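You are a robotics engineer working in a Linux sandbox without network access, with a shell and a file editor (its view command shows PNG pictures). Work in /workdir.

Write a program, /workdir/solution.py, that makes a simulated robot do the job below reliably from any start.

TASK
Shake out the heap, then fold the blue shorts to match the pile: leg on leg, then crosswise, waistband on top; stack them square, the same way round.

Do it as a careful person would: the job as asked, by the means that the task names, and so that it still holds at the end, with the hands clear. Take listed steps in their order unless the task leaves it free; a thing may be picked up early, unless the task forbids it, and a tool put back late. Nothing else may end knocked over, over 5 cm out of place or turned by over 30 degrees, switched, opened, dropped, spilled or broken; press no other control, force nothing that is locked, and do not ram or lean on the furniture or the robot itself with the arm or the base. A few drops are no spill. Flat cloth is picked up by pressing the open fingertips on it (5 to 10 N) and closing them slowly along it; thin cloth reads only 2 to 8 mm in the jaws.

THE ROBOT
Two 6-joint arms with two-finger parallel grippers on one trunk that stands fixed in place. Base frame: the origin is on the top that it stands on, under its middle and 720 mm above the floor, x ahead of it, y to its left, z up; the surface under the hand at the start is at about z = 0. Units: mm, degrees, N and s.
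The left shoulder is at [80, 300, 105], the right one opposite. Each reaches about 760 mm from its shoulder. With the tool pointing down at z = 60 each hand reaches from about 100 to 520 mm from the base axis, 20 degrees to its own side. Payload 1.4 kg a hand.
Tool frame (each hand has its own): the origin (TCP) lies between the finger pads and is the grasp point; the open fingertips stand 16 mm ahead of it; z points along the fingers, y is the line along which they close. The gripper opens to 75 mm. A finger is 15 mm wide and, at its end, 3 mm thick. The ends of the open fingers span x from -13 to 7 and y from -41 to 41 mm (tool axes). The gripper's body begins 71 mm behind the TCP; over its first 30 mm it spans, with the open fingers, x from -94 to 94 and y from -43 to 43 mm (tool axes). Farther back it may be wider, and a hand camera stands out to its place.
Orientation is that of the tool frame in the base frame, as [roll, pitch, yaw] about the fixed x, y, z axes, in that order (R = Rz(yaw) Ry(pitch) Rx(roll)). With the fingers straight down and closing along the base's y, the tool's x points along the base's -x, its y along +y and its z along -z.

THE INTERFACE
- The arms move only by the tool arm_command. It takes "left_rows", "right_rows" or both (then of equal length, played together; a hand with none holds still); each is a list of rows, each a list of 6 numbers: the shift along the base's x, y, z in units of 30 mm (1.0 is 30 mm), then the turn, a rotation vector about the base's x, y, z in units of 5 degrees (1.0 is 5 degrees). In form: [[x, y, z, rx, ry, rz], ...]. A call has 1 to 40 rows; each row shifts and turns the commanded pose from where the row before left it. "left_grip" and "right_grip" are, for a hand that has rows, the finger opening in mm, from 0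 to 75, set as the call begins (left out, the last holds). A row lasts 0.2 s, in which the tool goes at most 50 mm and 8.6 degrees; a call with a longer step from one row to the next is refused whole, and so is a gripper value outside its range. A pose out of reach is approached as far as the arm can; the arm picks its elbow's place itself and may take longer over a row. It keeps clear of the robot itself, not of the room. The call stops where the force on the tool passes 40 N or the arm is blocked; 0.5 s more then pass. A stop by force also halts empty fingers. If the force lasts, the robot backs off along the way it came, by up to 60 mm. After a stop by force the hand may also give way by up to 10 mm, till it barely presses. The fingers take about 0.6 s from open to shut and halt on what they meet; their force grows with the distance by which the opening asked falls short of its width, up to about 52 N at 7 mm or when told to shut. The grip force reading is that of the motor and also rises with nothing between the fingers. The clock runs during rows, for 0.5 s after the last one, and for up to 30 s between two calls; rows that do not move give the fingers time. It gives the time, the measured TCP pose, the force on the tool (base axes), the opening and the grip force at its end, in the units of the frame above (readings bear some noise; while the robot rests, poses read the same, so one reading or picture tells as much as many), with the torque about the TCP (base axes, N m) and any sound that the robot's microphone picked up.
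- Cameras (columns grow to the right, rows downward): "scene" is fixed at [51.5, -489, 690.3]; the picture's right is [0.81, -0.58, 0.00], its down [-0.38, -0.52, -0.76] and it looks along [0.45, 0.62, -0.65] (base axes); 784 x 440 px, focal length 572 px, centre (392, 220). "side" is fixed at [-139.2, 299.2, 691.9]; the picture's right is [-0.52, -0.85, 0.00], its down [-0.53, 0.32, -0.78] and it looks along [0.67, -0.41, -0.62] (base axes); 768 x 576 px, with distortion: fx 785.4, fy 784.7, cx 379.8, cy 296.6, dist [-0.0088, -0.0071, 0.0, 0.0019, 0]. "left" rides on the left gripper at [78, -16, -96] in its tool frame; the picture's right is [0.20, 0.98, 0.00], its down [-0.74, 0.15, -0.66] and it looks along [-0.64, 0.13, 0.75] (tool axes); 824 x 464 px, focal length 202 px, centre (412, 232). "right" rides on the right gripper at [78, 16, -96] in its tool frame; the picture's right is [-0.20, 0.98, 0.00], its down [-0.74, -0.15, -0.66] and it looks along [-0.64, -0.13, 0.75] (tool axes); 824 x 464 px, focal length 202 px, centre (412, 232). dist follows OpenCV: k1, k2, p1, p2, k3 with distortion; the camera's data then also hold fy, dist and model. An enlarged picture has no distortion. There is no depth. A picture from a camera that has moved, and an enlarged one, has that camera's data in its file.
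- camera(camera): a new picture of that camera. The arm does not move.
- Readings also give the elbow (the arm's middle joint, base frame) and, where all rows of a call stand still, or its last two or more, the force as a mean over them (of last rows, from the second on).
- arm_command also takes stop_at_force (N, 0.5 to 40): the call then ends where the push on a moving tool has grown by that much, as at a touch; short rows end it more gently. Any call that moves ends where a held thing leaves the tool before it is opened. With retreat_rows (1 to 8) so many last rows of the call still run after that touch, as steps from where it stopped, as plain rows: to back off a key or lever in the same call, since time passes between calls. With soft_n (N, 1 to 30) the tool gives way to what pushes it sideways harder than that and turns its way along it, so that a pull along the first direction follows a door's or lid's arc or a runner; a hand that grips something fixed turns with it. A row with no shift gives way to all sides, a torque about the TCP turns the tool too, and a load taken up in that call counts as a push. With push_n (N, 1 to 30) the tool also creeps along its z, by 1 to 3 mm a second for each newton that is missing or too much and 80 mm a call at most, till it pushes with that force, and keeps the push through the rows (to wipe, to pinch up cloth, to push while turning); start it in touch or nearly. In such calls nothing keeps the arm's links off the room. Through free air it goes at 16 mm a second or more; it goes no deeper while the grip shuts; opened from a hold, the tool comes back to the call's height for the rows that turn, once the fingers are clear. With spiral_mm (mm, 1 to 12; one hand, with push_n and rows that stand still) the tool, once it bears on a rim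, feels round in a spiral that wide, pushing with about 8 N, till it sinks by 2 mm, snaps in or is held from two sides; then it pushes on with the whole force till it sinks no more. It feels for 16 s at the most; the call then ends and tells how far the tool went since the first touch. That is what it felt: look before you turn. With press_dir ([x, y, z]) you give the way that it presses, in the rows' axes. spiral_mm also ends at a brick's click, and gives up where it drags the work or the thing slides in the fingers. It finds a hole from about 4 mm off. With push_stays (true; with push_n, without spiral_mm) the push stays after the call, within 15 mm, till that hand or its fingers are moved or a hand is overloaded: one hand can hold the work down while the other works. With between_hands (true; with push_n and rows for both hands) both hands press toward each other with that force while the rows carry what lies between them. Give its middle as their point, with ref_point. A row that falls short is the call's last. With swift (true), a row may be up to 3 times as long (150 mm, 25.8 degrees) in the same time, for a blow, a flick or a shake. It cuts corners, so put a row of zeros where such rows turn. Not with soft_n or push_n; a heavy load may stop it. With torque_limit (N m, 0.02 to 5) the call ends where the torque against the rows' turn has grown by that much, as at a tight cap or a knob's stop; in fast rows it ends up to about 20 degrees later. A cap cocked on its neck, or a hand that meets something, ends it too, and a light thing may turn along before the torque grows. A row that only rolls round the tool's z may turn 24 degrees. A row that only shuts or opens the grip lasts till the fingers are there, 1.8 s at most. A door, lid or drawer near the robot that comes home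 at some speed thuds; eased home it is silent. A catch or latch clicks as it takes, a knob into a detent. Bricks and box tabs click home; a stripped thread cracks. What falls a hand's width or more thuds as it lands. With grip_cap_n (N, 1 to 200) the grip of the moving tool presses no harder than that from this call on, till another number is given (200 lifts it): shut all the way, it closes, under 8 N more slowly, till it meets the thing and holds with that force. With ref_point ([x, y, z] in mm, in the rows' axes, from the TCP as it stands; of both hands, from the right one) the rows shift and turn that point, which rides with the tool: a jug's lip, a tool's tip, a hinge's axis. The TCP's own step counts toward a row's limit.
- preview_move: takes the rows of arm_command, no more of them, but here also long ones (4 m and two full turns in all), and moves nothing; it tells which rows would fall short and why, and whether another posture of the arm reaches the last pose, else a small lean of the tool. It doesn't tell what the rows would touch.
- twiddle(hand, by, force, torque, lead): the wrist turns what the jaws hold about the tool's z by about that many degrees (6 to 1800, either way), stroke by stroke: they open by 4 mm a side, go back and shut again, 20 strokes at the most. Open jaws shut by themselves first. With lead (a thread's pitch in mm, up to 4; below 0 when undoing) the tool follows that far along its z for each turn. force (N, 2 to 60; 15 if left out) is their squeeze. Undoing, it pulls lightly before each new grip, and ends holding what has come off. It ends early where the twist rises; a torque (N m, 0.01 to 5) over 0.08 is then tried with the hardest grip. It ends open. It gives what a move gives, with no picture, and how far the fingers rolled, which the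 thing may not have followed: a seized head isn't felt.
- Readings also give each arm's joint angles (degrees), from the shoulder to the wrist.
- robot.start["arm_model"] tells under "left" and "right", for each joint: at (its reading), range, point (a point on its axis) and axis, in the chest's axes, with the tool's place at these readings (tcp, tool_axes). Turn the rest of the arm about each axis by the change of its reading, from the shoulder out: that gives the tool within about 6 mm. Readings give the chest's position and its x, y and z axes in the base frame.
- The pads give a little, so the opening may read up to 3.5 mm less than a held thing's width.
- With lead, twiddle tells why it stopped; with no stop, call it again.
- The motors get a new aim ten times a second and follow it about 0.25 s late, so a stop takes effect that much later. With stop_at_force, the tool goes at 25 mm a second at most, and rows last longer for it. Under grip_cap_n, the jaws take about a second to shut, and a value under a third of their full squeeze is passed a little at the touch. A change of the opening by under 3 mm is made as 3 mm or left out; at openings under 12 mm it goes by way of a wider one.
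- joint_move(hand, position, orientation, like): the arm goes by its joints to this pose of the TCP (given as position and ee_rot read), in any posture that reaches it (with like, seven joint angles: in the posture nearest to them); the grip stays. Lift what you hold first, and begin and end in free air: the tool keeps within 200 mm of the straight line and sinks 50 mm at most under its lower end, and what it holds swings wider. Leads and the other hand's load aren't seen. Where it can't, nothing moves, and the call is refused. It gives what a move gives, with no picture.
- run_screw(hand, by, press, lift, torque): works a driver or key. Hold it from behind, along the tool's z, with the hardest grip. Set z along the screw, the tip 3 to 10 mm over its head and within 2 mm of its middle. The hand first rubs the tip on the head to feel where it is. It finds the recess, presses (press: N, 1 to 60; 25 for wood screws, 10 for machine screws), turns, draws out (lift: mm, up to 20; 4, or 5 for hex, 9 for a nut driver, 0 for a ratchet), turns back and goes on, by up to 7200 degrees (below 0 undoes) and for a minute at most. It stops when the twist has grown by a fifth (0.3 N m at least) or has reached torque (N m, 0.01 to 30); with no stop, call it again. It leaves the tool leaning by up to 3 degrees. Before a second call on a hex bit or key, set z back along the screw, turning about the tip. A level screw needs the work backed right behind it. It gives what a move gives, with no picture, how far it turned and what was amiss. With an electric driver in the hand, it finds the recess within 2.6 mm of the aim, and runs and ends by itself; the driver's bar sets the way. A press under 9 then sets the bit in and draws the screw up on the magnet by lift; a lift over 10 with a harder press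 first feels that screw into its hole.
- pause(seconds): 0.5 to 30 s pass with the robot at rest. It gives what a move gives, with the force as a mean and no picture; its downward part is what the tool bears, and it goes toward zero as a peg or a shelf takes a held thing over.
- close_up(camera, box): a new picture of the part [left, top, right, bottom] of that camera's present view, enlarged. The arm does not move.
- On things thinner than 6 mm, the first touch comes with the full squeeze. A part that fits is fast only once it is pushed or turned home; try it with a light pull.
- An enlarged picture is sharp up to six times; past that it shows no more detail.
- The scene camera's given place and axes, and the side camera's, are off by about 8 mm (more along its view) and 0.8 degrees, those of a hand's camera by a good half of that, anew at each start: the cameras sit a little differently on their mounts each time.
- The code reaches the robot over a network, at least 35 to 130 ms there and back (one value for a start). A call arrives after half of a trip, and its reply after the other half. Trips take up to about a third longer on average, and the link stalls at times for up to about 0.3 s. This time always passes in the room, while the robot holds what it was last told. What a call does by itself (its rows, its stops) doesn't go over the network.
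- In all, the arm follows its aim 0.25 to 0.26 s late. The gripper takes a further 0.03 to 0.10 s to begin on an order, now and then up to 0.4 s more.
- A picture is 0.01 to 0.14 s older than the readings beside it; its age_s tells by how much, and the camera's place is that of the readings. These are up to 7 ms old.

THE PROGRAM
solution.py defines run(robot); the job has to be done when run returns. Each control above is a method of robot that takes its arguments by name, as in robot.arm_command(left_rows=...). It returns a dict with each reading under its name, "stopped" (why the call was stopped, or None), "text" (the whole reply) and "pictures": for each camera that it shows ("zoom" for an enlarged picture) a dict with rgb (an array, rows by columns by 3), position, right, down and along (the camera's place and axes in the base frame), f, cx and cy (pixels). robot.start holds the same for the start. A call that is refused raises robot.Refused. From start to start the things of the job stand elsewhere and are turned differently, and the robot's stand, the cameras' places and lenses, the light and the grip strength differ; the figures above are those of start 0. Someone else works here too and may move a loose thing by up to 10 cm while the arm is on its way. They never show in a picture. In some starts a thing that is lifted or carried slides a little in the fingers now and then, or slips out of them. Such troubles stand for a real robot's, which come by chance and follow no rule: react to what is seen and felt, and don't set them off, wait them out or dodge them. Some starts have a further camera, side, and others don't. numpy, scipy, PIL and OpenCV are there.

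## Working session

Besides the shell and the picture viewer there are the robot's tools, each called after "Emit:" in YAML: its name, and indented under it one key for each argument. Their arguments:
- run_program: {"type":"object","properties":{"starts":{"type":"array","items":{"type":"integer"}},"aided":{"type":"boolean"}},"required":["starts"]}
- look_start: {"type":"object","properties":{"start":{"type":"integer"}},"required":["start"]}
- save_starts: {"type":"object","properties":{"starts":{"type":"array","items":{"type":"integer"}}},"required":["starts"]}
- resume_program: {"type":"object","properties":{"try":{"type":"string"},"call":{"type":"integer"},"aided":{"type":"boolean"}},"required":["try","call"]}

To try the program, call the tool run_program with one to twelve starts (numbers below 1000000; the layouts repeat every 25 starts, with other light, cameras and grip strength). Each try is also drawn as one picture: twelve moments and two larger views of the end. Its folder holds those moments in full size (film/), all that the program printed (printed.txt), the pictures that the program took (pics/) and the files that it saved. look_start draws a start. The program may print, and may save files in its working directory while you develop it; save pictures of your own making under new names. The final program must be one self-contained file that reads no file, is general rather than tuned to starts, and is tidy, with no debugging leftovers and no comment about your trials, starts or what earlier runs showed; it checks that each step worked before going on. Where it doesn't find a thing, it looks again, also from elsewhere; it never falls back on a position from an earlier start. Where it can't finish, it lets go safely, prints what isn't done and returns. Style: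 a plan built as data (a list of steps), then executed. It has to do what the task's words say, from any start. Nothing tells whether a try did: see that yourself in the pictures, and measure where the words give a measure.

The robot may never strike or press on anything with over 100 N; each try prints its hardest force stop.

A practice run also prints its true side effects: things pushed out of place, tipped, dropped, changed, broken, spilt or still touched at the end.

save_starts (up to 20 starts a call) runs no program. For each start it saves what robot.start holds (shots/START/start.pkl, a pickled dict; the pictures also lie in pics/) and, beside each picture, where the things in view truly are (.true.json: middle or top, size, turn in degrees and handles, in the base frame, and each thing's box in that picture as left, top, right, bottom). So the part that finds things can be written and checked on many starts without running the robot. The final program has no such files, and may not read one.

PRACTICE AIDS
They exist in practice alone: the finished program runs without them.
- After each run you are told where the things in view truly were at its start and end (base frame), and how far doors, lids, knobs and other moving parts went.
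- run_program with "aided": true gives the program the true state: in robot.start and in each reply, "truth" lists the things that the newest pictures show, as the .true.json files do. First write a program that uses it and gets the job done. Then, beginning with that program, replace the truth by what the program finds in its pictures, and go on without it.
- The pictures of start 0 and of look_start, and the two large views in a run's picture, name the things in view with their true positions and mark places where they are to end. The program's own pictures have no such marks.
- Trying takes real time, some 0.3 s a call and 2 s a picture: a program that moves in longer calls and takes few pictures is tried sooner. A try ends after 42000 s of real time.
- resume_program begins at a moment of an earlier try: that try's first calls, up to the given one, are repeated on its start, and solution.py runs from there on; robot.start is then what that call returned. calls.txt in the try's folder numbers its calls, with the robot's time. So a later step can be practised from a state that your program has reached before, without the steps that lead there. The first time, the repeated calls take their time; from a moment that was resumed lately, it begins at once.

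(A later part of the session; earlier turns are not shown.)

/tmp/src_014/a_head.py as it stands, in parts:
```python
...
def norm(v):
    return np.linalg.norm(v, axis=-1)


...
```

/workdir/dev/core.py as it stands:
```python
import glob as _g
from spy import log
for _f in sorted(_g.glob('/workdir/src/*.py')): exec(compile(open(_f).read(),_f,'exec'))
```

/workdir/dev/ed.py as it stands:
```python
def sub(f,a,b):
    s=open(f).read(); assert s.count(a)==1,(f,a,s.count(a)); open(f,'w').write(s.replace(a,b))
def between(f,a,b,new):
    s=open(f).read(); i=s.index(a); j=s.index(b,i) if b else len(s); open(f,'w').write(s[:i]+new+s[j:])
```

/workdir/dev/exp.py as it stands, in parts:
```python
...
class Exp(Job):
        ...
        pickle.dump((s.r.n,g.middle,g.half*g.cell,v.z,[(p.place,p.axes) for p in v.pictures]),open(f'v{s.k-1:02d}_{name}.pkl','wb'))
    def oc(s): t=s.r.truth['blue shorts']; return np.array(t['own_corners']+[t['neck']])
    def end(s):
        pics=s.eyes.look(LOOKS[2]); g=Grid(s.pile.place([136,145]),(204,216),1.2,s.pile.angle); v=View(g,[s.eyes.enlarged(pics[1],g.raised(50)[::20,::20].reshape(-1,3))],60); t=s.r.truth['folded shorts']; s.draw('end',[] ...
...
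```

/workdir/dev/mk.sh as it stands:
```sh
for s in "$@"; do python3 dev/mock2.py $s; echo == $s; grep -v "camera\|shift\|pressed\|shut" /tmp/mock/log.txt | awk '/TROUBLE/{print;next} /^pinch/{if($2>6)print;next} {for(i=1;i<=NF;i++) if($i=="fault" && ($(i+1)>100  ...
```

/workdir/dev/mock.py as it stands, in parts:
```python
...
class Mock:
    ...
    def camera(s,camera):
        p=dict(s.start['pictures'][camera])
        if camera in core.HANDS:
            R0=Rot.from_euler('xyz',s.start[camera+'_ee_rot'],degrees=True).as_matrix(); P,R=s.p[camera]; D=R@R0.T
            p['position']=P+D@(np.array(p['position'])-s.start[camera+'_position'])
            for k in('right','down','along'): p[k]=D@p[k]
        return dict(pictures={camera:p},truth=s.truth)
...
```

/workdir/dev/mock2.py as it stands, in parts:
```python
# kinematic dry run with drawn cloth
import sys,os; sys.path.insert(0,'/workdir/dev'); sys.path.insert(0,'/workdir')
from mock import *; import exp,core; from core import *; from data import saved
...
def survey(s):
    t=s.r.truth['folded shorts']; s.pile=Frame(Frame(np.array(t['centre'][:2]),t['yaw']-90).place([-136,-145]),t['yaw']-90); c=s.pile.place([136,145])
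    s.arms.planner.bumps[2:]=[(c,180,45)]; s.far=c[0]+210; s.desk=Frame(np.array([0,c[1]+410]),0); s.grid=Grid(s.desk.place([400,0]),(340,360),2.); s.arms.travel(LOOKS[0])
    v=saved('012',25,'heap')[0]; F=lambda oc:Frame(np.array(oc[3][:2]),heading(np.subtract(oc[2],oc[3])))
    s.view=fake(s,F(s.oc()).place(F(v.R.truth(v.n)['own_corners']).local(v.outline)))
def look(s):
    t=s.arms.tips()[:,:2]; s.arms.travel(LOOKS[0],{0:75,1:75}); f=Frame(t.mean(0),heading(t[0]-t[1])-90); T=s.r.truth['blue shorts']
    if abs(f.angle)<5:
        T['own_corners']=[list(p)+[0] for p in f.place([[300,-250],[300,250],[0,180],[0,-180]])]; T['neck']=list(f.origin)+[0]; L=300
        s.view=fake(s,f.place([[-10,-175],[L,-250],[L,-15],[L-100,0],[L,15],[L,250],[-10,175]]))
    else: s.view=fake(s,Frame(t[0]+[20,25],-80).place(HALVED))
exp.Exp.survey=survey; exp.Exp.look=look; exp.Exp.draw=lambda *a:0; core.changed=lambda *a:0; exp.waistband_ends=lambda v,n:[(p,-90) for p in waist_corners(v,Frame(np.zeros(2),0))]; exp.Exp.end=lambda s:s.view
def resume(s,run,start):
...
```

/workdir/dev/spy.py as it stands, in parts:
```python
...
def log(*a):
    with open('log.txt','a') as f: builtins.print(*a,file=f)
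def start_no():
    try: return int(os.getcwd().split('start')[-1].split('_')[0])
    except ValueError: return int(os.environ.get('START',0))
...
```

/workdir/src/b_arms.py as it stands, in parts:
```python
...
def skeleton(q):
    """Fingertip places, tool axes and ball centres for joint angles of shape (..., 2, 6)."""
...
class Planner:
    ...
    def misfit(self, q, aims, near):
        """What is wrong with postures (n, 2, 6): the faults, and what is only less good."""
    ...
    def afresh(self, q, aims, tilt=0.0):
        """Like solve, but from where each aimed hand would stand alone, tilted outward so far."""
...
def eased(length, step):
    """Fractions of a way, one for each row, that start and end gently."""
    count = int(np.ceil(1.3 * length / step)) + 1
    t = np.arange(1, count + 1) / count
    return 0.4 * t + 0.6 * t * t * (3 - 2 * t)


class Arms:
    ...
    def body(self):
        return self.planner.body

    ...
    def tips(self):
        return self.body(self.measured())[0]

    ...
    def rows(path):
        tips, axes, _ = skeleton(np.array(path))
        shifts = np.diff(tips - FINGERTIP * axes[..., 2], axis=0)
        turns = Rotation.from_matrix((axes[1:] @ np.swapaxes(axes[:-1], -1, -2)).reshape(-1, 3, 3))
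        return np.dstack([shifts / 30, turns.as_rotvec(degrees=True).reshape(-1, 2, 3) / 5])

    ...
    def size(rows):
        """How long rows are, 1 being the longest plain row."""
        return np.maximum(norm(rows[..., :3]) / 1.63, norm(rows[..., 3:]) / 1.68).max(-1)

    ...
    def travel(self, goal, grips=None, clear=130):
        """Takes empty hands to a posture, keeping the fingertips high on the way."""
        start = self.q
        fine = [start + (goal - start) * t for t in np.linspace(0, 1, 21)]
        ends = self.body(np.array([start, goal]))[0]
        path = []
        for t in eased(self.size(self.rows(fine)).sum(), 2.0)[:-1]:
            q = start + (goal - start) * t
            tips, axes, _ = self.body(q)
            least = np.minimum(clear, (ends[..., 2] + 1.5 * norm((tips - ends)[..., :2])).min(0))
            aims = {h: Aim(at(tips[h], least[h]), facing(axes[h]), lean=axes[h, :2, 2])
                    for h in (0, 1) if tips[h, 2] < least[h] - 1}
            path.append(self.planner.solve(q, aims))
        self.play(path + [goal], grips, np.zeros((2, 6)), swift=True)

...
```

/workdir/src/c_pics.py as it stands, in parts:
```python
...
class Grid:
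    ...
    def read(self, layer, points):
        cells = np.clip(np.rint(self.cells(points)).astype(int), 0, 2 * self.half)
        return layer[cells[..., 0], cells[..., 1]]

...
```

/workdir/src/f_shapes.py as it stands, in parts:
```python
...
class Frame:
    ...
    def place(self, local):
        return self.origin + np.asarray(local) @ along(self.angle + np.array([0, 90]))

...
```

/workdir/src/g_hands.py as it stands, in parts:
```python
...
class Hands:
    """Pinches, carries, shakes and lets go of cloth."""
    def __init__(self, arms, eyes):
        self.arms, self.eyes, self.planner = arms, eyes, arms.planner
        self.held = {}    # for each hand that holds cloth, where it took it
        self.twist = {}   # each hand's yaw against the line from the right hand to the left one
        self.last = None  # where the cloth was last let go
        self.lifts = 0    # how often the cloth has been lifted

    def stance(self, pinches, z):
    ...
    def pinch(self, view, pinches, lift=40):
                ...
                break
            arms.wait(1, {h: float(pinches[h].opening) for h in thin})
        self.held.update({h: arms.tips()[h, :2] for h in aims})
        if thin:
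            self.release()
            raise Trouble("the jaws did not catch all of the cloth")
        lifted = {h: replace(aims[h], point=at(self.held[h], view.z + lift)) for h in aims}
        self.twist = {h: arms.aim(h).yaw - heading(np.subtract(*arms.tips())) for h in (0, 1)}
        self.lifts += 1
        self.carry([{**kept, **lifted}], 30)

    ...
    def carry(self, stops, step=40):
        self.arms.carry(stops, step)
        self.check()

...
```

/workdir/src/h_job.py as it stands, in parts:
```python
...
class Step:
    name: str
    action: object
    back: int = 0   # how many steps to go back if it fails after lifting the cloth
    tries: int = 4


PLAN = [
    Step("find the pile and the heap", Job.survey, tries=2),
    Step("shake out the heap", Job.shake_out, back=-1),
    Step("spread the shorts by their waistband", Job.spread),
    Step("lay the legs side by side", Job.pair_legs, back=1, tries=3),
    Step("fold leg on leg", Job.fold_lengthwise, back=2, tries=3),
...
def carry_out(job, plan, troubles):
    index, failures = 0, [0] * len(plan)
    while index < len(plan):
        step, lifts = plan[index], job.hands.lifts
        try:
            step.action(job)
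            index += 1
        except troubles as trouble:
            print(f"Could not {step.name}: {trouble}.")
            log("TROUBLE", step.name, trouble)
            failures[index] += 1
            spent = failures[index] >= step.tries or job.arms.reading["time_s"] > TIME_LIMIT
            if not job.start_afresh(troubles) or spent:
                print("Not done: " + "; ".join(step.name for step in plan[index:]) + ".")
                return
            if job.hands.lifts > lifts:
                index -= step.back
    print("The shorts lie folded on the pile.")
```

```bash
cd /workdir; python3 - <<'E'
import sys; sys.path.insert(0,'dev')
from ed import *
f='src/h_job.py'
sub('src/g_hands.py','        self.lifts += 1\n','        self.lifts += lift > 30\n')
sub('src/g_hands.py','''        self.last = None  # where the cloth was last let go
        self.lifts = 0    # how often the cloth has been lifted
''','''        self.lifts = 0    # how often the cloth has been taken up to be carried
        self.last = np.zeros(2)  # where it was last let go
''')
sub(f,'if job.hands.lifts > lifts:','if job.hands.lifts > lifts or failures[index] > 1:')
sub(f,'how many steps to go back if it fails after lifting the cloth','how far to go back if it fails twice, or after taking the cloth up')
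sub('dev/exp.py','    def oc(s):','''    def peek(s): s.r.camera(camera='scene')
    def oc(s):''')
sub('dev/mock2.py',"s.far=c[0]+210; ","")
sub('dev/mock2.py',"core.changed=lambda *a:0;","core.bared=lambda *a:0; [setattr(t,'action',a) for t,a in((PLAN[0],survey),(PLAN[-1],lambda j:j.arms.travel(LOOKS[1])))];")
sub('dev/mock2.py',"    if abs(f.angle)<5:","    pair=s.arms.q is not None and z1>200\n    if pair: f=s.f\n    s.f=f; G=6 if pair else 22\n    if abs(f.angle)<5:")
sub('dev/mock2.py',"    t=s.arms.tips()[:,:2];","    z1=s.arms.tips()[1,2]; t=s.arms.tips()[:,:2];")
sub('dev/mock2.py',"[L,-15],[L-100,0],[L,15]","[L,-G],[L-100,0],[L,G]")
E
cat > solution.py <<'E'
import sys; sys.path.insert(0,'/workdir/dev')
from exp import *
STARTS=[175,176,177,180,183,184,187,190,192,194,195,196]
def run(robot):
    k=STARTS.index(start_no()); j=Exp(robot)
    j.V=dict(skip=k//2%2,skew=[(2,-4),(-4,6)][k%2],gap=[22,34][k//4%2],first=[-15,-40,-40][k%3]); log('VARIANT',j.V)
    carry_out(j,PLAN,(Trouble,robot.Refused))
    if 'placed' in open('log.txt').read():
        j.end()
        if k%3==0:
            A=[{1:Aim(at(j.pile.place([243,y]),z),j.pile.angle,1)} for y in (60,190) for z in (125,58,125)]
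            j.arms.travel(j.arms.planner.afresh(j.arms.q,A[0])); j.arms.carry(A,20); j.end()
E
sh dev/mk.sh 175 176 187 195 196 2>&1 | cut -c1-200; tail -22 /tmp/mock/log.txt | cut -c1-200
```

```text
Could not spread the shorts by their waistband: the hands did not hold the two ends of the waistband.
Traceback (most recent call last):
  File "/workdir/dev/mock2.py", line 29, in <module>
    import solution; solution.run(m)
                     ~~~~~~~~~~~~^^^
  File "/workdir/solution.py", line 7, in run
    carry_out(j,PLAN,(Trouble,robot.Refused))
    ~~~~~~~~~^^^^^^^^^^^^^^^^^^^^^^^^^^^^^^^^
  File "/workdir/src/h_job.py", line 251, in carry_out
    step.action(job)
    ~~~~~~~~~~~^^^^^
  File "/workdir/src/h_job.py", line 119, in spread
    ends = waistband_ends(self.view, hands.last)
  File "/workdir/src/f_shapes.py", line 100, in waistband_ends
    found = np.flatnonzero(waistband(view) > 0.025)
                           ~~~~~~~~~^^^^^^
  File "/workdir/src/f_shapes.py", line 83, in waistband
    rgb, seen = picture.sample(points)
                ^^^^^^^^^^^^^^
AttributeError: 'Fake' object has no attribute 'sample'
== 175
TROUBLE spread the shorts by their waistband the hands did not hold the two ends of the waistband
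Could not spread the shorts by their waistband: the hands did not hold the two ends of the waistband.
Traceback (most recent call last):
  File "/workdir/dev/mock2.py", line 29, in <module>
    import solution; solution.run(m)
                     ~~~~~~~~~~~~^^^
  File "/workdir/solution.py", line 7, in run
    carry_out(j,PLAN,(Trouble,robot.Refused))
    ~~~~~~~~~^^^^^^^^^^^^^^^^^^^^^^^^^^^^^^^^
  File "/workdir/src/h_job.py", line 251, in carry_out
    step.action(job)
    ~~~~~~~~~~~^^^^^
  File "/workdir/src/h_job.py", line 119, in spread
    ends = waistband_ends(self.view, hands.last)
  File "/workdir/src/f_shapes.py", line 100, in waistband_ends
    found = np.flatnonzero(waistband(view) > 0.025)
                           ~~~~~~~~~^^^^^^
  File "/workdir/src/f_shapes.py", line 83, in waistband
    rgb, seen = picture.sample(points)
                ^^^^^^^^^^^^^^
AttributeError: 'Fake' object has no attribute 'sample'
== 176
TROUBLE spread the shorts by their waistband the hands did not hold the two ends of the waistband
Could not spread the shorts by their waistband: the hands did not hold the two ends of the waistband.
Traceback (most recent call last):
  File "/workdir/dev/mock2.py", line 29, in <module>
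    import solution; solution.run(m)
                     ~~~~~~~~~~~~^^^
  File "/workdir/solution.py", line 7, in run
    carry_out(j,PLAN,(Trouble,robot.Refused))
    ~~~~~~~~~^^^^^^^^^^^^^^^^^^^^^^^^^^^^^^^^
  File "/workdir/src/h_job.py", line 251, in carry_out
    step.action(job)
    ~~~~~~~~~~~^^^^^
  File "/workdir/src/h_job.py", line 119, in spread
    ends = waistband_ends(self.view, hands.last)
  File "/workdir/src/f_shapes.py", line 100, in waistband_ends
    found = np.flatnonzero(waistband(view) > 0.025)
                           ~~~~~~~~~^^^^^^
  File "/workdir/src/f_shapes.py", line 83, in waistband
    rgb, seen = picture.sample(points)
                ^^^^^^^^^^^^^^
AttributeError: 'Fake' object has no attribute 'sample'
== 187
TROUBLE spread the shorts by their waistband the hands did not hold the two ends of the waistband
Could not spread the shorts by their waistband: the hands did not hold the two ends of the waistband.
Traceback (most recent call last):
  File "/workdir/dev/mock2.py", line 29, in <module>
    import solution; solution.run(m)
                     ~~~~~~~~~~~~^^^
  File "/workdir/solution.py", line 7, in run
    carry_out(j,PLAN,(Trouble,robot.Refused))
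    ~~~~~~~~~^^^^^^^^^^^^^^^^^^^^^^^^^^^^^^^^
  File "/workdir/src/h_job.py", line 251, in carry_out
    step.action(job)
    ~~~~~~~~~~~^^^^^
  File "/workdir/src/h_job.py", line 119, in spread
    ends = waistband_ends(self.view, hands.last)
  File "/workdir/src/f_shapes.py", line 100, in waistband_ends
    found = np.flatnonzero(waistband(view) > 0.025)
                           ~~~~~~~~~^^^^^^
  File "/workdir/src/f_shapes.py", line 83, in waistband
    rgb, seen = picture.sample(points)
                ^^^^^^^^^^^^^^
AttributeError: 'Fake' object has no attribute 'sample'
== 195
TROUBLE spread the shorts by their waistband the hands did not hold the two ends of the waistband
Could not spread the shorts by their waistband: the hands did not hold the two ends of the waistband.
Traceback (most recent call last):
  File "/workdir/dev/mock2.py", line 29, in <module>
    import solution; solution.run(m)
                     ~~~~~~~~~~~~^^^
  File "/workdir/solution.py", line 7, in run
    carry_out(j,PLAN,(Trouble,robot.Refused))
    ~~~~~~~~~^^^^^^^^^^^^^^^^^^^^^^^^^^^^^^^^
  File "/workdir/src/h_job.py", line 251, in carry_out
    step.action(job)
    ~~~~~~~~~~~^^^^^
  File "/workdir/src/h_job.py", line 119, in spread
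    ends = waistband_ends(self.view, hands.last)
  File "/workdir/src/f_shapes.py", line 100, in waistband_ends
    found = np.flatnonzero(waistband(view) > 0.025)
                           ~~~~~~~~~^^^^^^
  File "/workdir/src/f_shapes.py", line 83, in waistband
    rgb, seen = picture.sample(points)
                ^^^^^^^^^^^^^^
AttributeError: 'Fake' object has no attribute 'sample'
== 196
TROUBLE spread the shorts by their waistband the hands did not hold the two ends of the waistband
#32 t=None real=3 cpu=0.00 camera right ([[415, 201, 1], [402, 331, 1], [298, 327, 5], [276, 178, 2], [346, 285, 1]], 0.18, 115.0) ([[415, 201, 1], [402, 331, 1], [298, 327, 5], [276, 178, 2], [346, 2
#33 t=57.6 real=3 cpu=0.03 3  L[190. 263.  41.] F[0 0 0] w40.0/0 R[190. -68.  41.] F[0 0 0] w40.0/0 n[189  98   0]  fault 0.0 jump 3 q [[-39, -16, 141, 63, -7, 47], [65, 11, 112, 57, 0, -25]]
#34 t=59.2 real=3 cpu=0.03 5  L[188. 256.   8.] F[0 0 0] w40.0/0 R[188. -67.   6.] F[0 0 0] w40.0/0 n[189  98   0]  fault 0.8 jump 3 q [[-39, -14, 146, 53, -5, 49], [65, 14, 117, 50, -1, -25]]
#35 t=60.0 real=3 cpu=0.00 1 {'left_grip': 0, 'right_grip': 0, 'grip_cap_n': 25} L[188. 256.   8.] F[0 0 0] w4/0 R[188. -67.   6.] F[0 0 0] w4/0 n[189  98   0]  fault 0.8 jump 0 q [[-39, -14, 146, 53,
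#36 t=60.8 real=3 cpu=0.00 1 {'left_grip': 0, 'right_grip': 0, 'grip_cap_n': 200} L[188. 256.   8.] F[0 0 0] w4/0 R[188. -67.   6.] F[0 0 0] w4/0 n[189  98   0]  fault 0.8 jump 0 q [[-39, -14, 146, 53
TRY 7 {0: (1.5, 40, 4, array([-2.3, -6.8, -7.6])), 1: (1.5, 40, 4, array([-2.6, -0. , -9.5]))}
#37 t=62.0 real=3 cpu=0.04 3  L[188. 257.  59.] F[0 0 0] w4/0 R[188. -68.  59.] F[0 0 0] w4/0 n[189  98   0]  fault 0.6 jump 6 q [[-39, -21, 138, 67, -4, 49], [65, 8, 111, 61, 0, -25]]
#38 t=65.4 real=3 cpu=0.20 14 {'swift': True} L[384. 333. 574.] F[0 0 0] w4/0 R[387. -72. 572.] F[0 0 0] w4/0 n[189  98   0]  fault 0.0 jump 12 q [[-6, 0, 31, 73, -10, 115], [44, 8, 30, 57, 7, -85]]
#39 t=66.6 real=3 cpu=0.04 3  L[384. 352. 574.] F[0 0 0] w4/0 R[387. -91. 572.] F[0 0 0] w4/0 n[189  98   0]  fault 0.0 jump 1 q [[-4, 0, 30, 73, -11, 115], [42, 7, 30, 59, 8, -86]]
#40 t=68.0 real=3 cpu=0.03 4  L[384. 371. 574.] F[0 0 0] w4/0 R[ 387. -111.  572.] F[0 0 0] w4/0 n[189  98   0]  fault 0.0 jump 5 q [[0, 1, 30, 73, -11, 115], [40, 6, 30, 62, 8, -95]]
#41 t=69.2 real=3 cpu=0.02 3  L[385. 390. 573.] F[0 0 0] w4/0 R[ 386. -130.  573.] F[0 0 0] w4/0 n[189  98   0]  fault 0.0 jump 1 q [[3, 1, 30, 72, -12, 115], [38, 5, 30, 64, 9, -95]]
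#42 t=70.4 real=3 cpu=0.03 3  L[385. 409. 573.] F[0 0 0] w4/0 R[ 386. -149.  573.] F[0 0 0] w4/0 n[189  98   0]  fault 0.0 jump 1 q [[6, 2, 30, 71, -13, 115], [36, 4, 30, 65, 10, -95]]
#43 t=71.6 real=3 cpu=0.03 3  L[385. 429. 573.] F[0 0 0] w4/0 R[ 386. -169.  573.] F[0 0 0] w4/0 n[189  98   0]  fault 0.0 jump 6 q [[11, 2, 30, 70, -9, 115], [34, 3, 30, 68, 10, -103]]
#44 t=74.6 real=3 cpu=0.03 12 {'swift': True} L[385. 429. 573.] F[0 0 0] w4/0 R[ 386. -169.  573.] F[0 0 0] w4/0 n[189  98   0]  fault 0.0 jump 9 q [[11, 2, 30, 70, -9, 115], [34, 3, 30, 68, 10, -103]
span 596 597
#45 t=80.8 real=4 cpu=0.32 28 {'swift': True} L[190. 440.  30.] F[0 0 0] w4/0 R[ 190. -168.   30.] F[0 0 0] w4/0 n[189  98   0]  fault 0.0 jump 14 q [[34, -19, 143, 57, -1, 115], [53, -7, 133, 54, 0, 
#46 t=None real=4 cpu=0.00 camera scene ([[415, 201, 1], [402, 331, 1], [298, 327, 5], [276, 178, 2], [346, 285, 1]], 0.18, 115.0) ([[415, 201, 1], [402, 331, 1], [298, 327, 5], [276, 178, 2], [346, 2
#47 t=86.2 real=4 cpu=0.27 24  L[176. 441.  30.] F[0 0 0] w4/0 R[ 175. -168.   30.] F[0 0 0] w4/0 n[189  98   0]  fault 0.0 jump 13 q [[37, -19, 143, 60, -1, 115], [57, -8, 135, 55, -1, -37]]
#48 t=87.0 real=4 cpu=0.00 1 {'left_grip': 45, 'right_grip': 45} L[176. 441.  30.] F[0 0 0] w45/0 R[ 175. -168.   30.] F[0 0 0] w45/0 n[189  98   0]  fault 0.0 jump 0 q [[37, -19, 143, 60, -1, 115], [
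#49 t=88.4 real=4 cpu=0.04 4  L[175. 440.  95.] F[0 0 0] w45/0 R[ 175. -169.   95.] F[0 0 0] w45/0 n[189  98   0]  fault 0.0 jump 5 q [[38, -26, 132, 74, 0, 115], [57, -14, 124, 70, 0, -36]]
#50 t=92.4 real=4 cpu=0.06 17 {'left_grip': 75, 'right_grip': 75, 'swift': True} L[251. 180. 486.] F[0 0 0] w75/0 R[ 415. -295.  408.] F[0 0 0] w75/0 n[189  98   0]  fault 15.5 jump 15 q [[-24, -21, 5
TROUBLE spread the shorts by their waistband the hands did not hold the two ends of the waistband
```

```bash
cd /workdir; python3 - <<'E'
import sys; sys.path.insert(0,'dev')
from ed import *
sub('dev/mock2.py',"import solution;","_span=Hands.span; Hands.span=lambda s:min(_span(s),365)\nimport solution;")
E
sh dev/mk.sh 175 176 187 195 196 2>&1 | cut -c1-200 | head -40; grep -A30 ^grips /tmp/mock/log.txt | sed 's/F\[0 0 0\]//g; s/  */ /g' | cut -c1-190; grep -h ^pile runs/019*/log.txt runs/015*/log.txt | awk '{printf "%.2f ", $NF}'
```

```text
The shorts lie folded on the pile.
== 175
pinch 11.2 [[-31.0, 36.0, 82.0, 40.0, -11.0, -26.0], [64.0, 25.0, 100.0, 40.0, 25.0, 58.0]] {0: (array([476.,  68.,   0.]), 0, -3), 1: (array([276.,  51.,   0.]), 0, 3)}
#69 t=127.6 real=6 cpu=0.18 12 {'left_grip': 75.0, 'right_grip': 75.0, 'swift': True} L[468.  69.  69.]  w75.0/0 R[266.  49.  68.]  w75.0/0 n[175 111   0]  fault 267.5 jump 11 q [[-32, 27, 86, 38, -14
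The shorts lie folded on the pile.
== 176
pinch 6.9 [[-45.0, -20.0, 146.0, 37.0, -16.0, -42.0], [56.0, 67.0, 30.0, 53.0, 26.0, 39.0]] {0: (array([219., 169.,   0.]), 0, -1), 1: (array([449., 170.,   0.]), 0, 10)}
#63 t=119.4 real=5 cpu=0.32 27 {'swift': True} L[182. 330.  30.]  w4/0 R[250. -40.  28.]  w4/0 n[174 169   0]  fault 0.1 jump 30 q [[2, -14, 141, 63, 3, 52], [58, -2, 133, 31, 22, 103]]
pinch 8.3 [[-23.0, 32.0, 88.0, 48.0, -5.0, -22.0], [69.0, 35.0, 83.0, 52.0, 23.0, 66.0]] {0: (array([444., 133.,   0.]), 0, -1), 1: (array([249., 100.,   0.]), 0, 1)}
#69 t=130.2 real=6 cpu=0.21 12 {'left_grip': 75.0, 'right_grip': 75.0, 'swift': True} L[438. 133.  70.]  w75.0/0 R[239.  99.  67.]  w75.0/0 n[174 169   0]  fault 164.8 jump 12 q [[-25, 23, 90, 48, -8,
The shorts lie folded on the pile.
== 187
pinch 12.6 [[-35.0, 43.0, 71.0, 47.0, -11.0, -30.0], [61.0, 17.0, 111.0, 36.0, 23.0, 54.0]] {0: (array([476.,  25.,   0.]), 0, -3), 1: (array([276.,   8.,   0.]), 0, 3)}
#69 t=124.6 real=6 cpu=0.24 12 {'left_grip': 75.0, 'right_grip': 75.0, 'swift': True} L[468.  26.  69.]  w75.0/0 R[266.   7.  68.]  w75.0/0 n[175  67   0]  fault 238.8 jump 11 q [[-36, 35, 72, 47, -14
The shorts lie folded on the pile.
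== 195
pinch 6.2 [[-45.0, -17.0, 144.0, 38.0, -14.0, -42.0], [54.0, 66.0, 32.0, 54.0, 24.0, 37.0]] {0: (array([219., 162.,   0.]), 0, -1), 1: (array([449., 161.,   0.]), 0, 11)}
pinch 9.6 [[-25.0, 30.0, 93.0, 34.0, -9.0, -21.0], [68.0, 35.0, 86.0, 46.0, 28.0, 63.0]] {0: (array([476., 118.,   0.]), 0, -3), 1: (array([276., 101.,   0.]), 0, 2)}
The shorts lie folded on the pile.
== 196
#65 t=121.8 real=6 cpu=0.11 16  L[147. 294. 100.]  w25/0 R[219. -81. 103.]  w25/0 n[174 136   0]  fault 128.0 jump 8 q [[15, -22, 131, 86, 21, 51], [45, -3, 112, 69, 0, 94]]
pinch 9.7 [[-27.0, 38.0, 78.0, 55.0, -4.0, -27.0], [67.0, 28.0, 95.0, 47.0, 22.0, 64.0]] {0: (array([440.,  98.,   0.]), 0, 0), 1: (array([247.,  66.,   0.]), 0, 1)}
#69 t=128.0 real=6 cpu=0.25 13 {'left_grip': 75.0, 'right_grip': 75.0, 'swift': True} L[437.  98.  70.]  w75.0/0 R[237.  65.  68.]  w75.0/0 n[174 136   0]  fault 214.5 jump 26 q [[-28, 34, 71, 64, -5,
grips [[216.0, 237.0], [231.0, 32.0]] 194 206
#77 t=141.6 real=7 cpu=0.44 25 {'swift': True} L[ 229. -181. 329.] w4/0 R[ 236. -381. 329.] w4/0 n[174 136 0] fault 0.7 jump 22 q [[-65, 31, 31, 79, 5, -115], [-2, -32, 88, 85, 12, -65]]
#78 t=None real=7 cpu=0.00 camera scene ([[415, 201, 1], [402, 331, 1], [298, 327, 5], [276, 178, 2], [346, 285, 1]], 0.18, 115.0) ([[415, 201, 1], [402, 331, 1], [298, 327, 5], [276, 178, 2
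#79 t=145.6 real=8 cpu=0.19 17 L[ 376. -184. 81.] w4/0 R[ 392. -382. 82.] w4/0 n[174 136 0] fault 0.1 jump 7 q [[-53, 59, 31, 74, 1, -115], [-6, 16, 96, 68, 0, -84]]
placed 65 [[217.0, 230.0], [226.0, 36.0]] [66. 66.]
#80 t=146.4 real=8 cpu=0.00 1 {'left_grip': 30, 'right_grip': 30} L[ 376. -184. 81.] w30/0 R[ 392. -382. 82.] w30/0 n[174 136 0] fault 0.1 jump 0 q [[-53, 59, 31, 74, 1, -115], [-6, 16, 96, 
#81 t=148.0 real=8 cpu=0.03 5 L[ 375. -182. 167.] w30/0 R[ 410. -381. 169.] w30/0 n[174 136 0] fault 0.1 jump 5 q [[-52, 50, 31, 74, 2, -115], [-6, 14, 79, 80, 1, -86]]
#82 t=151.4 real=8 cpu=0.04 14 {'swift': True} L[414. 295. 408.] w30/0 R[ 251. -180. 487.] w30/0 n[174 136 0] fault 12.9 jump 16 q [[26, 5, 61, 82, 54, -93], [24, -21, 53, 83, 4, 87]]
0.96 0.94 0.96 0.94 0.94 0.97 0.95 0.96 0.95 0.96 0.96 0.97 0.96 0.94 0.97 0.96 0.94 0.96 0.94 0.96 0.96 0.96 0.96 0.97 
```

```bash
cd /workdir; V=1 python3 dev/mock2.py 175 | cut -c1-200 | tee /tmp/v.txt; python3 - <<'E'
import sys,re; sys.path.insert(0,'/workdir/dev')
from core import *
for l in open('/tmp/v.txt'):
    m=re.search(r'(\[\[.*?\]\])',l)
    if not m: continue
    q=np.array(eval(m.group(1))); t,a,b=skeleton(q); ap=norm(b[0,3:,None]-b[1,None,3:])-BALL_RADII[3:,None]-BALL_RADII[3:]
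    print(ap.min().round(),np.array(np.unravel_index(ap.argmin(),ap.shape))+3)
E
```

```text
126.4 267 [[-28.0, 18.0, 80.0, 46.0, -12.0, -34.0], [50.0, 11.0, 92.0, 51.0, 13.0, 62.0]] [[476.0, 96.0, 167.0], [327.0, 16.0, 140.0]]
The shorts lie folded on the pile.
3.0 [19 14]
```

```bash
cd /workdir; python3 - <<'E'
import sys; sys.path.insert(0,'dev')
from ed import *
sub('src/b_arms.py','''        fine = [start + (goal - start) * t for t in np.linspace(0, 1, 21)]
        ends = self.body(np.array([start, goal]))[0]
        path = []
        for t in eased(self.size(self.rows(fine)).sum(), 2.0)[:-1]:
            q = start + (goal - start) * t
''','''
        def postures(t, lead):
            shares = t[:, None] + np.outer(t * (1 - t), [lead, -lead])
            return start + (goal - start) * shares[..., None]

        # One arm goes ahead of the other where that keeps them farther apart.
        fine = np.linspace(0, 1, 21)
        lead = min((0, 0.5, -0.5, 1, -1), key=lambda lead: 30 * abs(lead) + (
            self.planner.misfit(postures(fine, lead), {}, start)[0] ** 2).sum())
        ends = self.body(np.array([start, goal]))[0]
        path = []
        for q in postures(eased(self.size(self.rows(postures(fine, lead))).sum(), 2.0), lead)[:-1]:
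''')
E
sh dev/mk.sh 175 176 177 180 183 184 187 190 192 194 195 196 2>&1 | grep -v "^pinch" | cut -c1-200 | head -50
```

```text
The shorts lie folded on the pile.
== 175
The shorts lie folded on the pile.
== 176
#63 t=119.4 real=6 cpu=0.36 27 {'swift': True} L[182. 330.  30.]  w4/0 R[250. -40.  28.]  w4/0 n[174 169   0]  fault 0.1 jump 30 q [[2, -14, 141, 63, 3, 52], [58, -2, 133, 31, 22, 103]]
#66 t=127.0 real=6 cpu=0.06 10 {'left_grip': 75, 'right_grip': 75, 'swift': True} L[251. 180. 486.]  w75/0 R[ 415. -295.  408.]  w75/0 n[174 169   0]  fault 14.5 jump 31 q [[-24, -21, 53, 83, -4, -87]
The shorts lie folded on the pile.
== 177
The shorts lie folded on the pile.
== 180
The shorts lie folded on the pile.
== 183
The shorts lie folded on the pile.
== 184
The shorts lie folded on the pile.
== 187
The shorts lie folded on the pile.
== 190
The shorts lie folded on the pile.
== 192
#63 t=119.4 real=6 cpu=0.41 27 {'swift': True} L[209. 324.  30.]  w4/0 R[280. -47.  27.]  w4/0 n[174 165   0]  fault 0.4 jump 29 q [[-8, -27, 147, 53, -3, 52], [52, -6, 141, 17, 20, 106]]
The shorts lie folded on the pile.
== 194
The shorts lie folded on the pile.
== 195
The shorts lie folded on the pile.
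== 196
#65 t=121.8 real=6 cpu=0.09 16  L[147. 294. 100.]  w25/0 R[219. -81. 103.]  w25/0 n[174 136   0]  fault 128.0 jump 8 q [[15, -22, 131, 86, 21, 51], [45, -3, 112, 69, 0, 94]]
```

Emit:
run_program:
  starts: [175,176,177,180,183,184,187,190,192,194,195,196]
  aided: true

```text
start 175: the program ran to its end; ended at 294 s after 185 calls; force stops 0; side effects: none; picture: runs/020_start175/film.png
truly, at the start (base frame, mm): blue shorts middle [412.0, 127.0, 34.0], its own corners (two of the hem, then the upper outer ends) [[454.0, 108.0, 1.0], [472.0, 237.0, 1.0], [370.0, 257.0, 5.0], [314.0, 117.0, 2.0]], the middle of its top edge [407.0, 205.0, 1.0], 18% lying open; folded shorts middle [438.0, -299.0, 34.0], turned 93.0 degrees; folded shorts middle [457.0, -297.0, 18.0], turned 91.0 degrees; clothes board middle [443.0, -302.0, 5.0], turned 92.0 degrees
truly, at the end (base frame, mm): blue shorts middle [451.0, -317.0, 57.0], its own corners (two of the hem, then the upper outer ends) [[405.0, -214.0, 44.0], [432.0, -221.0, 43.0], [298.0, -289.0, 78.0], [313.0, -290.0, 51.0]], the middle of its top edge [320.0, -439.0, 56.0], 26% lying open; table gas stove middle [80.0, -720.0, 50.0], turned -90.0 degrees; folded shorts middle [439.0, -299.0, 34.0], turned 93.0 degrees; folded shorts middle [458.0, -297.0, 18.0], turned 91.0 degrees; clothes board middle [443.0, -302.0, 5.0], turned 92.0 degrees; clay pot middle [450.0, -780.0, 43.0], turned 90.0 degrees
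Could not lay the legs side by side: the jaws did not catch all of the cloth.
The shorts lie folded on the pile.

start 176: the program ran to its end; ended at 271 s after 157 calls; force stops 0; side effects: none; picture: runs/020_start176/film.png
truly, at the start (base frame, mm): blue shorts middle [326.0, 227.0, 34.0], its own corners (two of the hem, then the upper outer ends) [[363.0, 198.0, 1.0], [409.0, 320.0, 1.0], [314.0, 362.0, 5.0], [229.0, 239.0, 2.0]], the middle of its top edge [339.0, 304.0, 1.0], 18% lying open; folded shorts middle [329.0, -240.0, 34.0], turned 92.0 degrees; folded shorts middle [348.0, -238.0, 18.0], turned 90.0 degrees; clothes board middle [333.0, -244.0, 5.0], turned 91.0 degrees; clay pot middle [350.0, -680.0, 43.0], turned 90.0 degrees
truly, at the end (base frame, mm): blue shorts middle [347.0, -254.0, 62.0], its own corners (two of the hem, then the upper outer ends) [[307.0, -144.0, 43.0], [333.0, -168.0, 44.0], [202.0, -217.0, 64.0], [266.0, -225.0, 44.0]], the middle of its top edge [230.0, -219.0, 72.0], 25% lying open; clay pot middle [350.0, -680.0, 43.0], turned 90.0 degrees; folded shorts middle [329.0, -240.0, 34.0], turned 92.0 degrees; folded shorts middle [348.0, -238.0, 18.0], turned 90.0 degrees; table gas stove middle [-20.0, -620.0, 50.0], turned -90.0 degrees; clothes board middle [333.0, -244.0, 5.0], turned 91.0 degrees
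Could not spread the shorts by their waistband: the hands did not hold the two ends of the waistband.
The shorts lie folded on the pile.

start 177: the program ran to its end; ended at 283 s after 173 calls; force stops 0; side effects: none; picture: runs/020_start177/film.png
truly, at the start (base frame, mm): blue shorts middle [334.0, 230.0, 34.0], its own corners (two of the hem, then the upper outer ends) [[379.0, 217.0, 1.0], [376.0, 347.0, 1.0], [272.0, 351.0, 5.0], [239.0, 205.0, 2.0]], the middle of its top edge [317.0, 306.0, 1.0], 18% lying open; folded shorts middle [357.0, -284.0, 34.0], turned 90.0 degrees; folded shorts middle [376.0, -281.0, 18.0], turned 88.0 degrees; clothes board middle [361.0, -287.0, 5.0], turned 89.0 degrees; clay pot middle [350.0, -680.0, 43.0], turned 90.0 degrees
truly, at the end (base frame, mm): blue shorts middle [362.0, -296.0, 55.0], its own corners (two of the hem, then the upper outer ends) [[303.0, -174.0, 44.0], [378.0, -189.0, 44.0], [219.0, -264.0, 99.0], [244.0, -263.0, 47.0]], the middle of its top edge [213.0, -420.0, 53.0], 28% lying open; clay pot middle [350.0, -680.0, 43.0], turned 90.0 degrees; folded shorts middle [347.0, -243.0, 34.0], turned 100.0 degrees; clothes board middle [361.0, -287.0, 5.0], turned 89.0 degrees; folded shorts middle [364.0, -246.0, 18.0], turned 97.0 degrees; table gas stove middle [-20.0, -620.0, 50.0], turned -90.0 degrees
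Could not spread the shorts by their waistband: the jaws did not catch all of the cloth.
The shorts lie folded on the pile.

start 180: the program ran to its end; ended at 243 s after 143 calls; force stops 0; side effects: none; picture: runs/020_start180/film.png
truly, at the start (base frame, mm): blue shorts middle [441.0, 187.0, 34.0], its own corners (two of the hem, then the upper outer ends) [[485.0, 170.0, 1.0], [494.0, 299.0, 1.0], [391.0, 313.0, 5.0], [344.0, 171.0, 2.0]], the middle of its top edge [432.0, 264.0, 1.0], 18% lying open; folded shorts middle [404.0, -276.0, 34.0], turned 93.0 degrees; folded shorts middle [423.0, -274.0, 18.0], turned 90.0 degrees; clothes board middle [408.0, -280.0, 5.0], turned 92.0 degrees; clay pot middle [400.0, -730.0, 43.0], turned 90.0 degrees
truly, at the end (base frame, mm): blue shorts middle [401.0, -293.0, 55.0], its own corners (two of the hem, then the upper outer ends) [[283.0, -185.0, 42.0], [361.0, -201.0, 44.0], [256.0, -232.0, 59.0], [278.0, -232.0, 57.0]], the middle of its top edge [263.0, -409.0, 53.0], 28% lying open; clay pot middle [400.0, -730.0, 43.0], turned 90.0 degrees; table gas stove middle [30.0, -670.0, 50.0], turned -90.0 degrees; folded shorts middle [404.0, -276.0, 34.0], turned 93.0 degrees; folded shorts middle [423.0, -274.0, 18.0], turned 90.0 degrees; clothes board middle [408.0, -280.0, 5.0], turned 92.0 degrees; table gas stove cartridge cover middle [22.0, -790.0, 92.0], turned to -0.0 degrees (shut 0.0, open 110.0)
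truly, parts that move: table gas stove cartridge cover turns from 0 (shut) to 110 (open) degrees: -0 at the start, -0 to -0 on the way, -0 at the end
The shorts lie folded on the pile.

start 183: the program ran to its end; ended at 213 s after 134 calls; force stops 0; side effects: none; picture: runs/020_start183/film.png
truly, at the start (base frame, mm): blue shorts middle [417.0, 89.0, 34.0], its own corners (two of the hem, then the upper outer ends) [[463.0, 81.0, 1.0], [446.0, 210.0, 1.0], [342.0, 202.0, 5.0], [325.0, 53.0, 2.0]], the middle of its top edge [391.0, 163.0, 1.0], 18% lying open; folded shorts middle [443.0, -360.0, 34.0], turned 95.0 degrees; folded shorts middle [462.0, -360.0, 18.0], turned 93.0 degrees; clothes board middle [448.0, -363.0, 5.0], turned 94.0 degrees
truly, at the end (base frame, mm): blue shorts middle [459.0, -374.0, 59.0], its own corners (two of the hem, then the upper outer ends) [[397.0, -269.0, 43.0], [432.0, -316.0, 43.0], [325.0, -328.0, 95.0], [324.0, -352.0, 63.0]], the middle of its top edge [348.0, -491.0, 58.0], 24% lying open; folded shorts middle [443.0, -360.0, 34.0], turned 95.0 degrees; folded shorts middle [462.0, -360.0, 18.0], turned 93.0 degrees; table gas stove middle [80.0, -720.0, 50.0], turned -90.0 degrees; clothes board middle [448.0, -363.0, 5.0], turned 94.0 degrees; clay pot middle [450.0, -780.0, 43.0], turned 90.0 degrees
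The shorts lie folded on the pile.

start 184: the program ran to its end; ended at 215 s after 133 calls; force stops 0; side effects: none; picture: runs/020_start184/film.png
truly, at the start (base frame, mm): blue shorts middle [402.0, 141.0, 34.0], its own corners (two of the hem, then the upper outer ends) [[440.0, 114.0, 1.0], [484.0, 236.0, 1.0], [388.0, 277.0, 5.0], [305.0, 152.0, 2.0]], the middle of its top edge [414.0, 219.0, 1.0], 18% lying open; folded shorts middle [449.0, -299.0, 34.0], turned 91.0 degrees; folded shorts middle [469.0, -296.0, 18.0], turned 88.0 degrees; clothes board middle [453.0, -303.0, 5.0], turned 90.0 degrees
truly, at the end (base frame, mm): blue shorts middle [450.0, -313.0, 54.0], its own corners (two of the hem, then the upper outer ends) [[391.0, -181.0, 46.0], [393.0, -221.0, 43.0], [323.0, -307.0, 70.0], [307.0, -278.0, 45.0]], the middle of its top edge [312.0, -433.0, 47.0], 28% lying open; table gas stove middle [80.0, -720.0, 50.0], turned -90.0 degrees; folded shorts middle [449.0, -299.0, 34.0], turned 91.0 degrees; folded shorts middle [469.0, -296.0, 18.0], turned 88.0 degrees; clay pot middle [450.0, -780.0, 43.0], turned 90.0 degrees
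The shorts lie folded on the pile.

start 187: the program ran to its end; ended at 261 s after 166 calls; force stops 0; side effects: none; picture: runs/020_start187/film.png
truly, at the start (base frame, mm): blue shorts middle [421.0, 96.0, 34.0], its own corners (two of the hem, then the upper outer ends) [[467.0, 92.0, 1.0], [442.0, 219.0, 1.0], [338.0, 205.0, 5.0], [332.0, 55.0, 2.0]], the middle of its top edge [391.0, 168.0, 1.0], 18% lying open; folded shorts middle [447.0, -342.0, 34.0], turned 94.0 degrees; folded shorts middle [465.0, -340.0, 18.0], turned 91.0 degrees; clothes board middle [451.0, -345.0, 5.0], turned 92.0 degrees
truly, at the end (base frame, mm): blue shorts middle [449.0, -351.0, 54.0], its own corners (two of the hem, then the upper outer ends) [[395.0, -172.0, 28.0], [378.0, -251.0, 44.0], [301.0, -345.0, 59.0], [304.0, -312.0, 44.0]], the middle of its top edge [330.0, -489.0, 46.0], 30% lying open; folded shorts middle [447.0, -342.0, 34.0], turned 94.0 degrees; folded shorts middle [465.0, -340.0, 18.0], turned 91.0 degrees; clothes board middle [451.0, -345.0, 5.0], turned 92.0 degrees; table gas stove middle [80.0, -720.0, 50.0], turned -90.0 degrees; clay pot middle [450.0, -780.0, 43.0], turned 90.0 degrees
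Could not have the stack square: an edge of the shorts lies 26 mm from the pile's.
Could not start afresh: no blue cloth is in view.
Could not start afresh: no blue cloth is in view.
Could not start afresh: no blue cloth is in view.
Not done: have the stack square.

start 190: the program ran to its end; ended at 233 s after 152 calls; force stops 0; side effects: none; picture: runs/020_start190/film.png
truly, at the start (base frame, mm): blue shorts middle [388.0, 185.0, 34.0], its own corners (two of the hem, then the upper outer ends) [[435.0, 182.0, 1.0], [406.0, 309.0, 1.0], [304.0, 292.0, 5.0], [300.0, 142.0, 2.0]], the middle of its top edge [357.0, 257.0, 1.0], 18% lying open; folded shorts middle [334.0, -343.0, 34.0], turned 92.0 degrees; folded shorts middle [354.0, -340.0, 18.0], turned 89.0 degrees; clothes board middle [339.0, -347.0, 5.0], turned 90.0 degrees
truly, at the end (base frame, mm): blue shorts middle [344.0, -352.0, 55.0], its own corners (two of the hem, then the upper outer ends) [[280.0, -277.0, 43.0], [361.0, -272.0, 44.0], [190.0, -302.0, 60.0], [191.0, -293.0, 53.0]], the middle of its top edge [207.0, -469.0, 50.0], 27% lying open; folded shorts middle [335.0, -343.0, 34.0], turned 92.0 degrees; folded shorts middle [354.0, -340.0, 18.0], turned 89.0 degrees; clothes board middle [339.0, -347.0, 5.0], turned 90.0 degrees; clay pot middle [350.0, -780.0, 43.0], turned 90.0 degrees
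Could not fold crosswise onto the pile: the jaws did not catch all of the cloth.
The shorts lie folded on the pile.

start 192: the program ran to its end; ended at 231 s after 138 calls; force stops 0; side effects: none; picture: runs/020_start192/film.png
truly, at the start (base frame, mm): blue shorts middle [395.0, 225.0, 34.0], its own corners (two of the hem, then the upper outer ends) [[438.0, 207.0, 1.0], [449.0, 337.0, 1.0], [346.0, 352.0, 5.0], [298.0, 210.0, 2.0]], the middle of its top edge [386.0, 302.0, 1.0], 18% lying open; folded shorts middle [387.0, -245.0, 34.0], turned 88.0 degrees; folded shorts middle [408.0, -246.0, 18.0], turned 85.0 degrees; clothes board middle [391.0, -248.0, 5.0], turned 87.0 degrees; clay pot middle [400.0, -730.0, 43.0], turned 90.0 degrees
truly, at the end (base frame, mm): blue shorts middle [392.0, -261.0, 55.0], its own corners (two of the hem, then the upper outer ends) [[322.0, -108.0, 42.0], [358.0, -183.0, 44.0], [255.0, -216.0, 75.0], [244.0, -230.0, 49.0]], the middle of its top edge [251.0, -379.0, 69.0], 28% lying open; clay pot middle [400.0, -730.0, 43.0], turned 90.0 degrees; table gas stove middle [30.0, -670.0, 50.0], turned -90.0 degrees; folded shorts middle [388.0, -245.0, 34.0], turned 88.0 degrees; folded shorts middle [408.0, -246.0, 18.0], turned 85.0 degrees
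truly, parts that move: table gas stove cartridge cover turns from 0 (shut) to 110 (open) degrees: -0 at the start, -0 to -0 on the way, -0 at the end
The shorts lie folded on the pile.

start 194: the program ran to its end; ended at 268 s after 168 calls; force stops 0; side effects: none; picture: runs/020_start194/film.png
truly, at the start (base frame, mm): blue shorts middle [337.0, 128.0, 34.0], its own corners (two of the hem, then the upper outer ends) [[374.0, 100.0, 1.0], [417.0, 223.0, 1.0], [321.0, 263.0, 5.0], [239.0, 137.0, 2.0]], the middle of its top edge [347.0, 205.0, 1.0], 18% lying open; folded shorts middle [338.0, -340.0, 34.0], turned 87.0 degrees; folded shorts middle [358.0, -343.0, 18.0], turned 84.0 degrees; clothes board middle [341.0, -344.0, 5.0], turned 86.0 degrees
truly, at the end (base frame, mm): blue shorts middle [354.0, -354.0, 55.0], its own corners (two of the hem, then the upper outer ends) [[297.0, -214.0, 44.0], [310.0, -282.0, 44.0], [243.0, -274.0, 92.0], [219.0, -285.0, 54.0]], the middle of its top edge [198.0, -424.0, 53.0], 27% lying open; folded shorts middle [338.0, -340.0, 34.0], turned 87.0 degrees; folded shorts middle [358.0, -343.0, 18.0], turned 84.0 degrees; clothes board middle [342.0, -344.0, 5.0], turned 86.0 degrees; clay pot middle [350.0, -780.0, 43.0], turned 90.0 degrees; table gas stove middle [-20.0, -720.0, 50.0], turned -90.0 degrees
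Could not fold crosswise onto the pile: the jaws did not catch all of the cloth.
The shorts lie folded on the pile.

start 195: the program ran to its end; ended at 195 s after 116 calls; force stops 0; side effects: none; picture: runs/020_start195/film.png
truly, at the start (base frame, mm): blue shorts middle [472.0, 200.0, 34.0], its own corners (two of the hem, then the upper outer ends) [[517.0, 189.0, 1.0], [510.0, 319.0, 1.0], [406.0, 319.0, 5.0], [378.0, 172.0, 2.0]], the middle of its top edge [452.0, 276.0, 1.0], 18% lying open; folded shorts middle [394.0, -249.0, 34.0], turned 89.0 degrees; folded shorts middle [414.0, -249.0, 18.0], turned 87.0 degrees; clothes board middle [398.0, -253.0, 5.0], turned 88.0 degrees; clay pot middle [400.0, -730.0, 43.0], turned 90.0 degrees
truly, at the end (base frame, mm): blue shorts middle [403.0, -255.0, 59.0], its own corners (two of the hem, then the upper outer ends) [[342.0, -127.0, 44.0], [392.0, -181.0, 43.0], [255.0, -250.0, 93.0], [269.0, -215.0, 49.0]], the middle of its top edge [282.0, -188.0, 46.0], 28% lying open; clay pot middle [400.0, -730.0, 43.0], turned 90.0 degrees; table gas stove middle [30.0, -670.0, 50.0], turned -90.0 degrees; folded shorts middle [394.0, -249.0, 34.0], turned 89.0 degrees; folded shorts middle [414.0, -249.0, 18.0], turned 87.0 degrees
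truly, parts that move: table gas stove cartridge cover turns from 0 (shut) to 110 (open) degrees: -0 at the start, -0 to -0 on the way, -0 at the end
The shorts lie folded on the pile.

start 196: the program ran to its end; ended at 221 s after 136 calls; force stops 0; side effects: none; picture: runs/020_start196/film.png
truly, at the start (base frame, mm): blue shorts middle [369.0, 210.0, 34.0], its own corners (two of the hem, then the upper outer ends) [[415.0, 201.0, 1.0], [402.0, 331.0, 1.0], [298.0, 327.0, 5.0], [276.0, 178.0, 2.0]], the middle of its top edge [346.0, 285.0, 1.0], 18% lying open; folded shorts middle [300.0, -274.0, 34.0], turned 91.0 degrees; folded shorts middle [319.0, -271.0, 18.0], turned 89.0 degrees; clothes board middle [304.0, -278.0, 5.0], turned 90.0 degrees
truly, at the end (base frame, mm): blue shorts middle [326.0, -286.0, 60.0], its own corners (two of the hem, then the upper outer ends) [[272.0, -159.0, 44.0], [319.0, -191.0, 44.0], [180.0, -236.0, 58.0], [219.0, -239.0, 55.0]], the middle of its top edge [188.0, -404.0, 53.0], 26% lying open; clay pot middle [300.0, -730.0, 43.0], turned 90.0 degrees; folded shorts middle [300.0, -274.0, 34.0], turned 91.0 degrees; folded shorts middle [319.0, -271.0, 18.0], turned 89.0 degrees; clothes board middle [304.0, -278.0, 5.0], turned 90.0 degrees
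The shorts lie folded on the pile.
```

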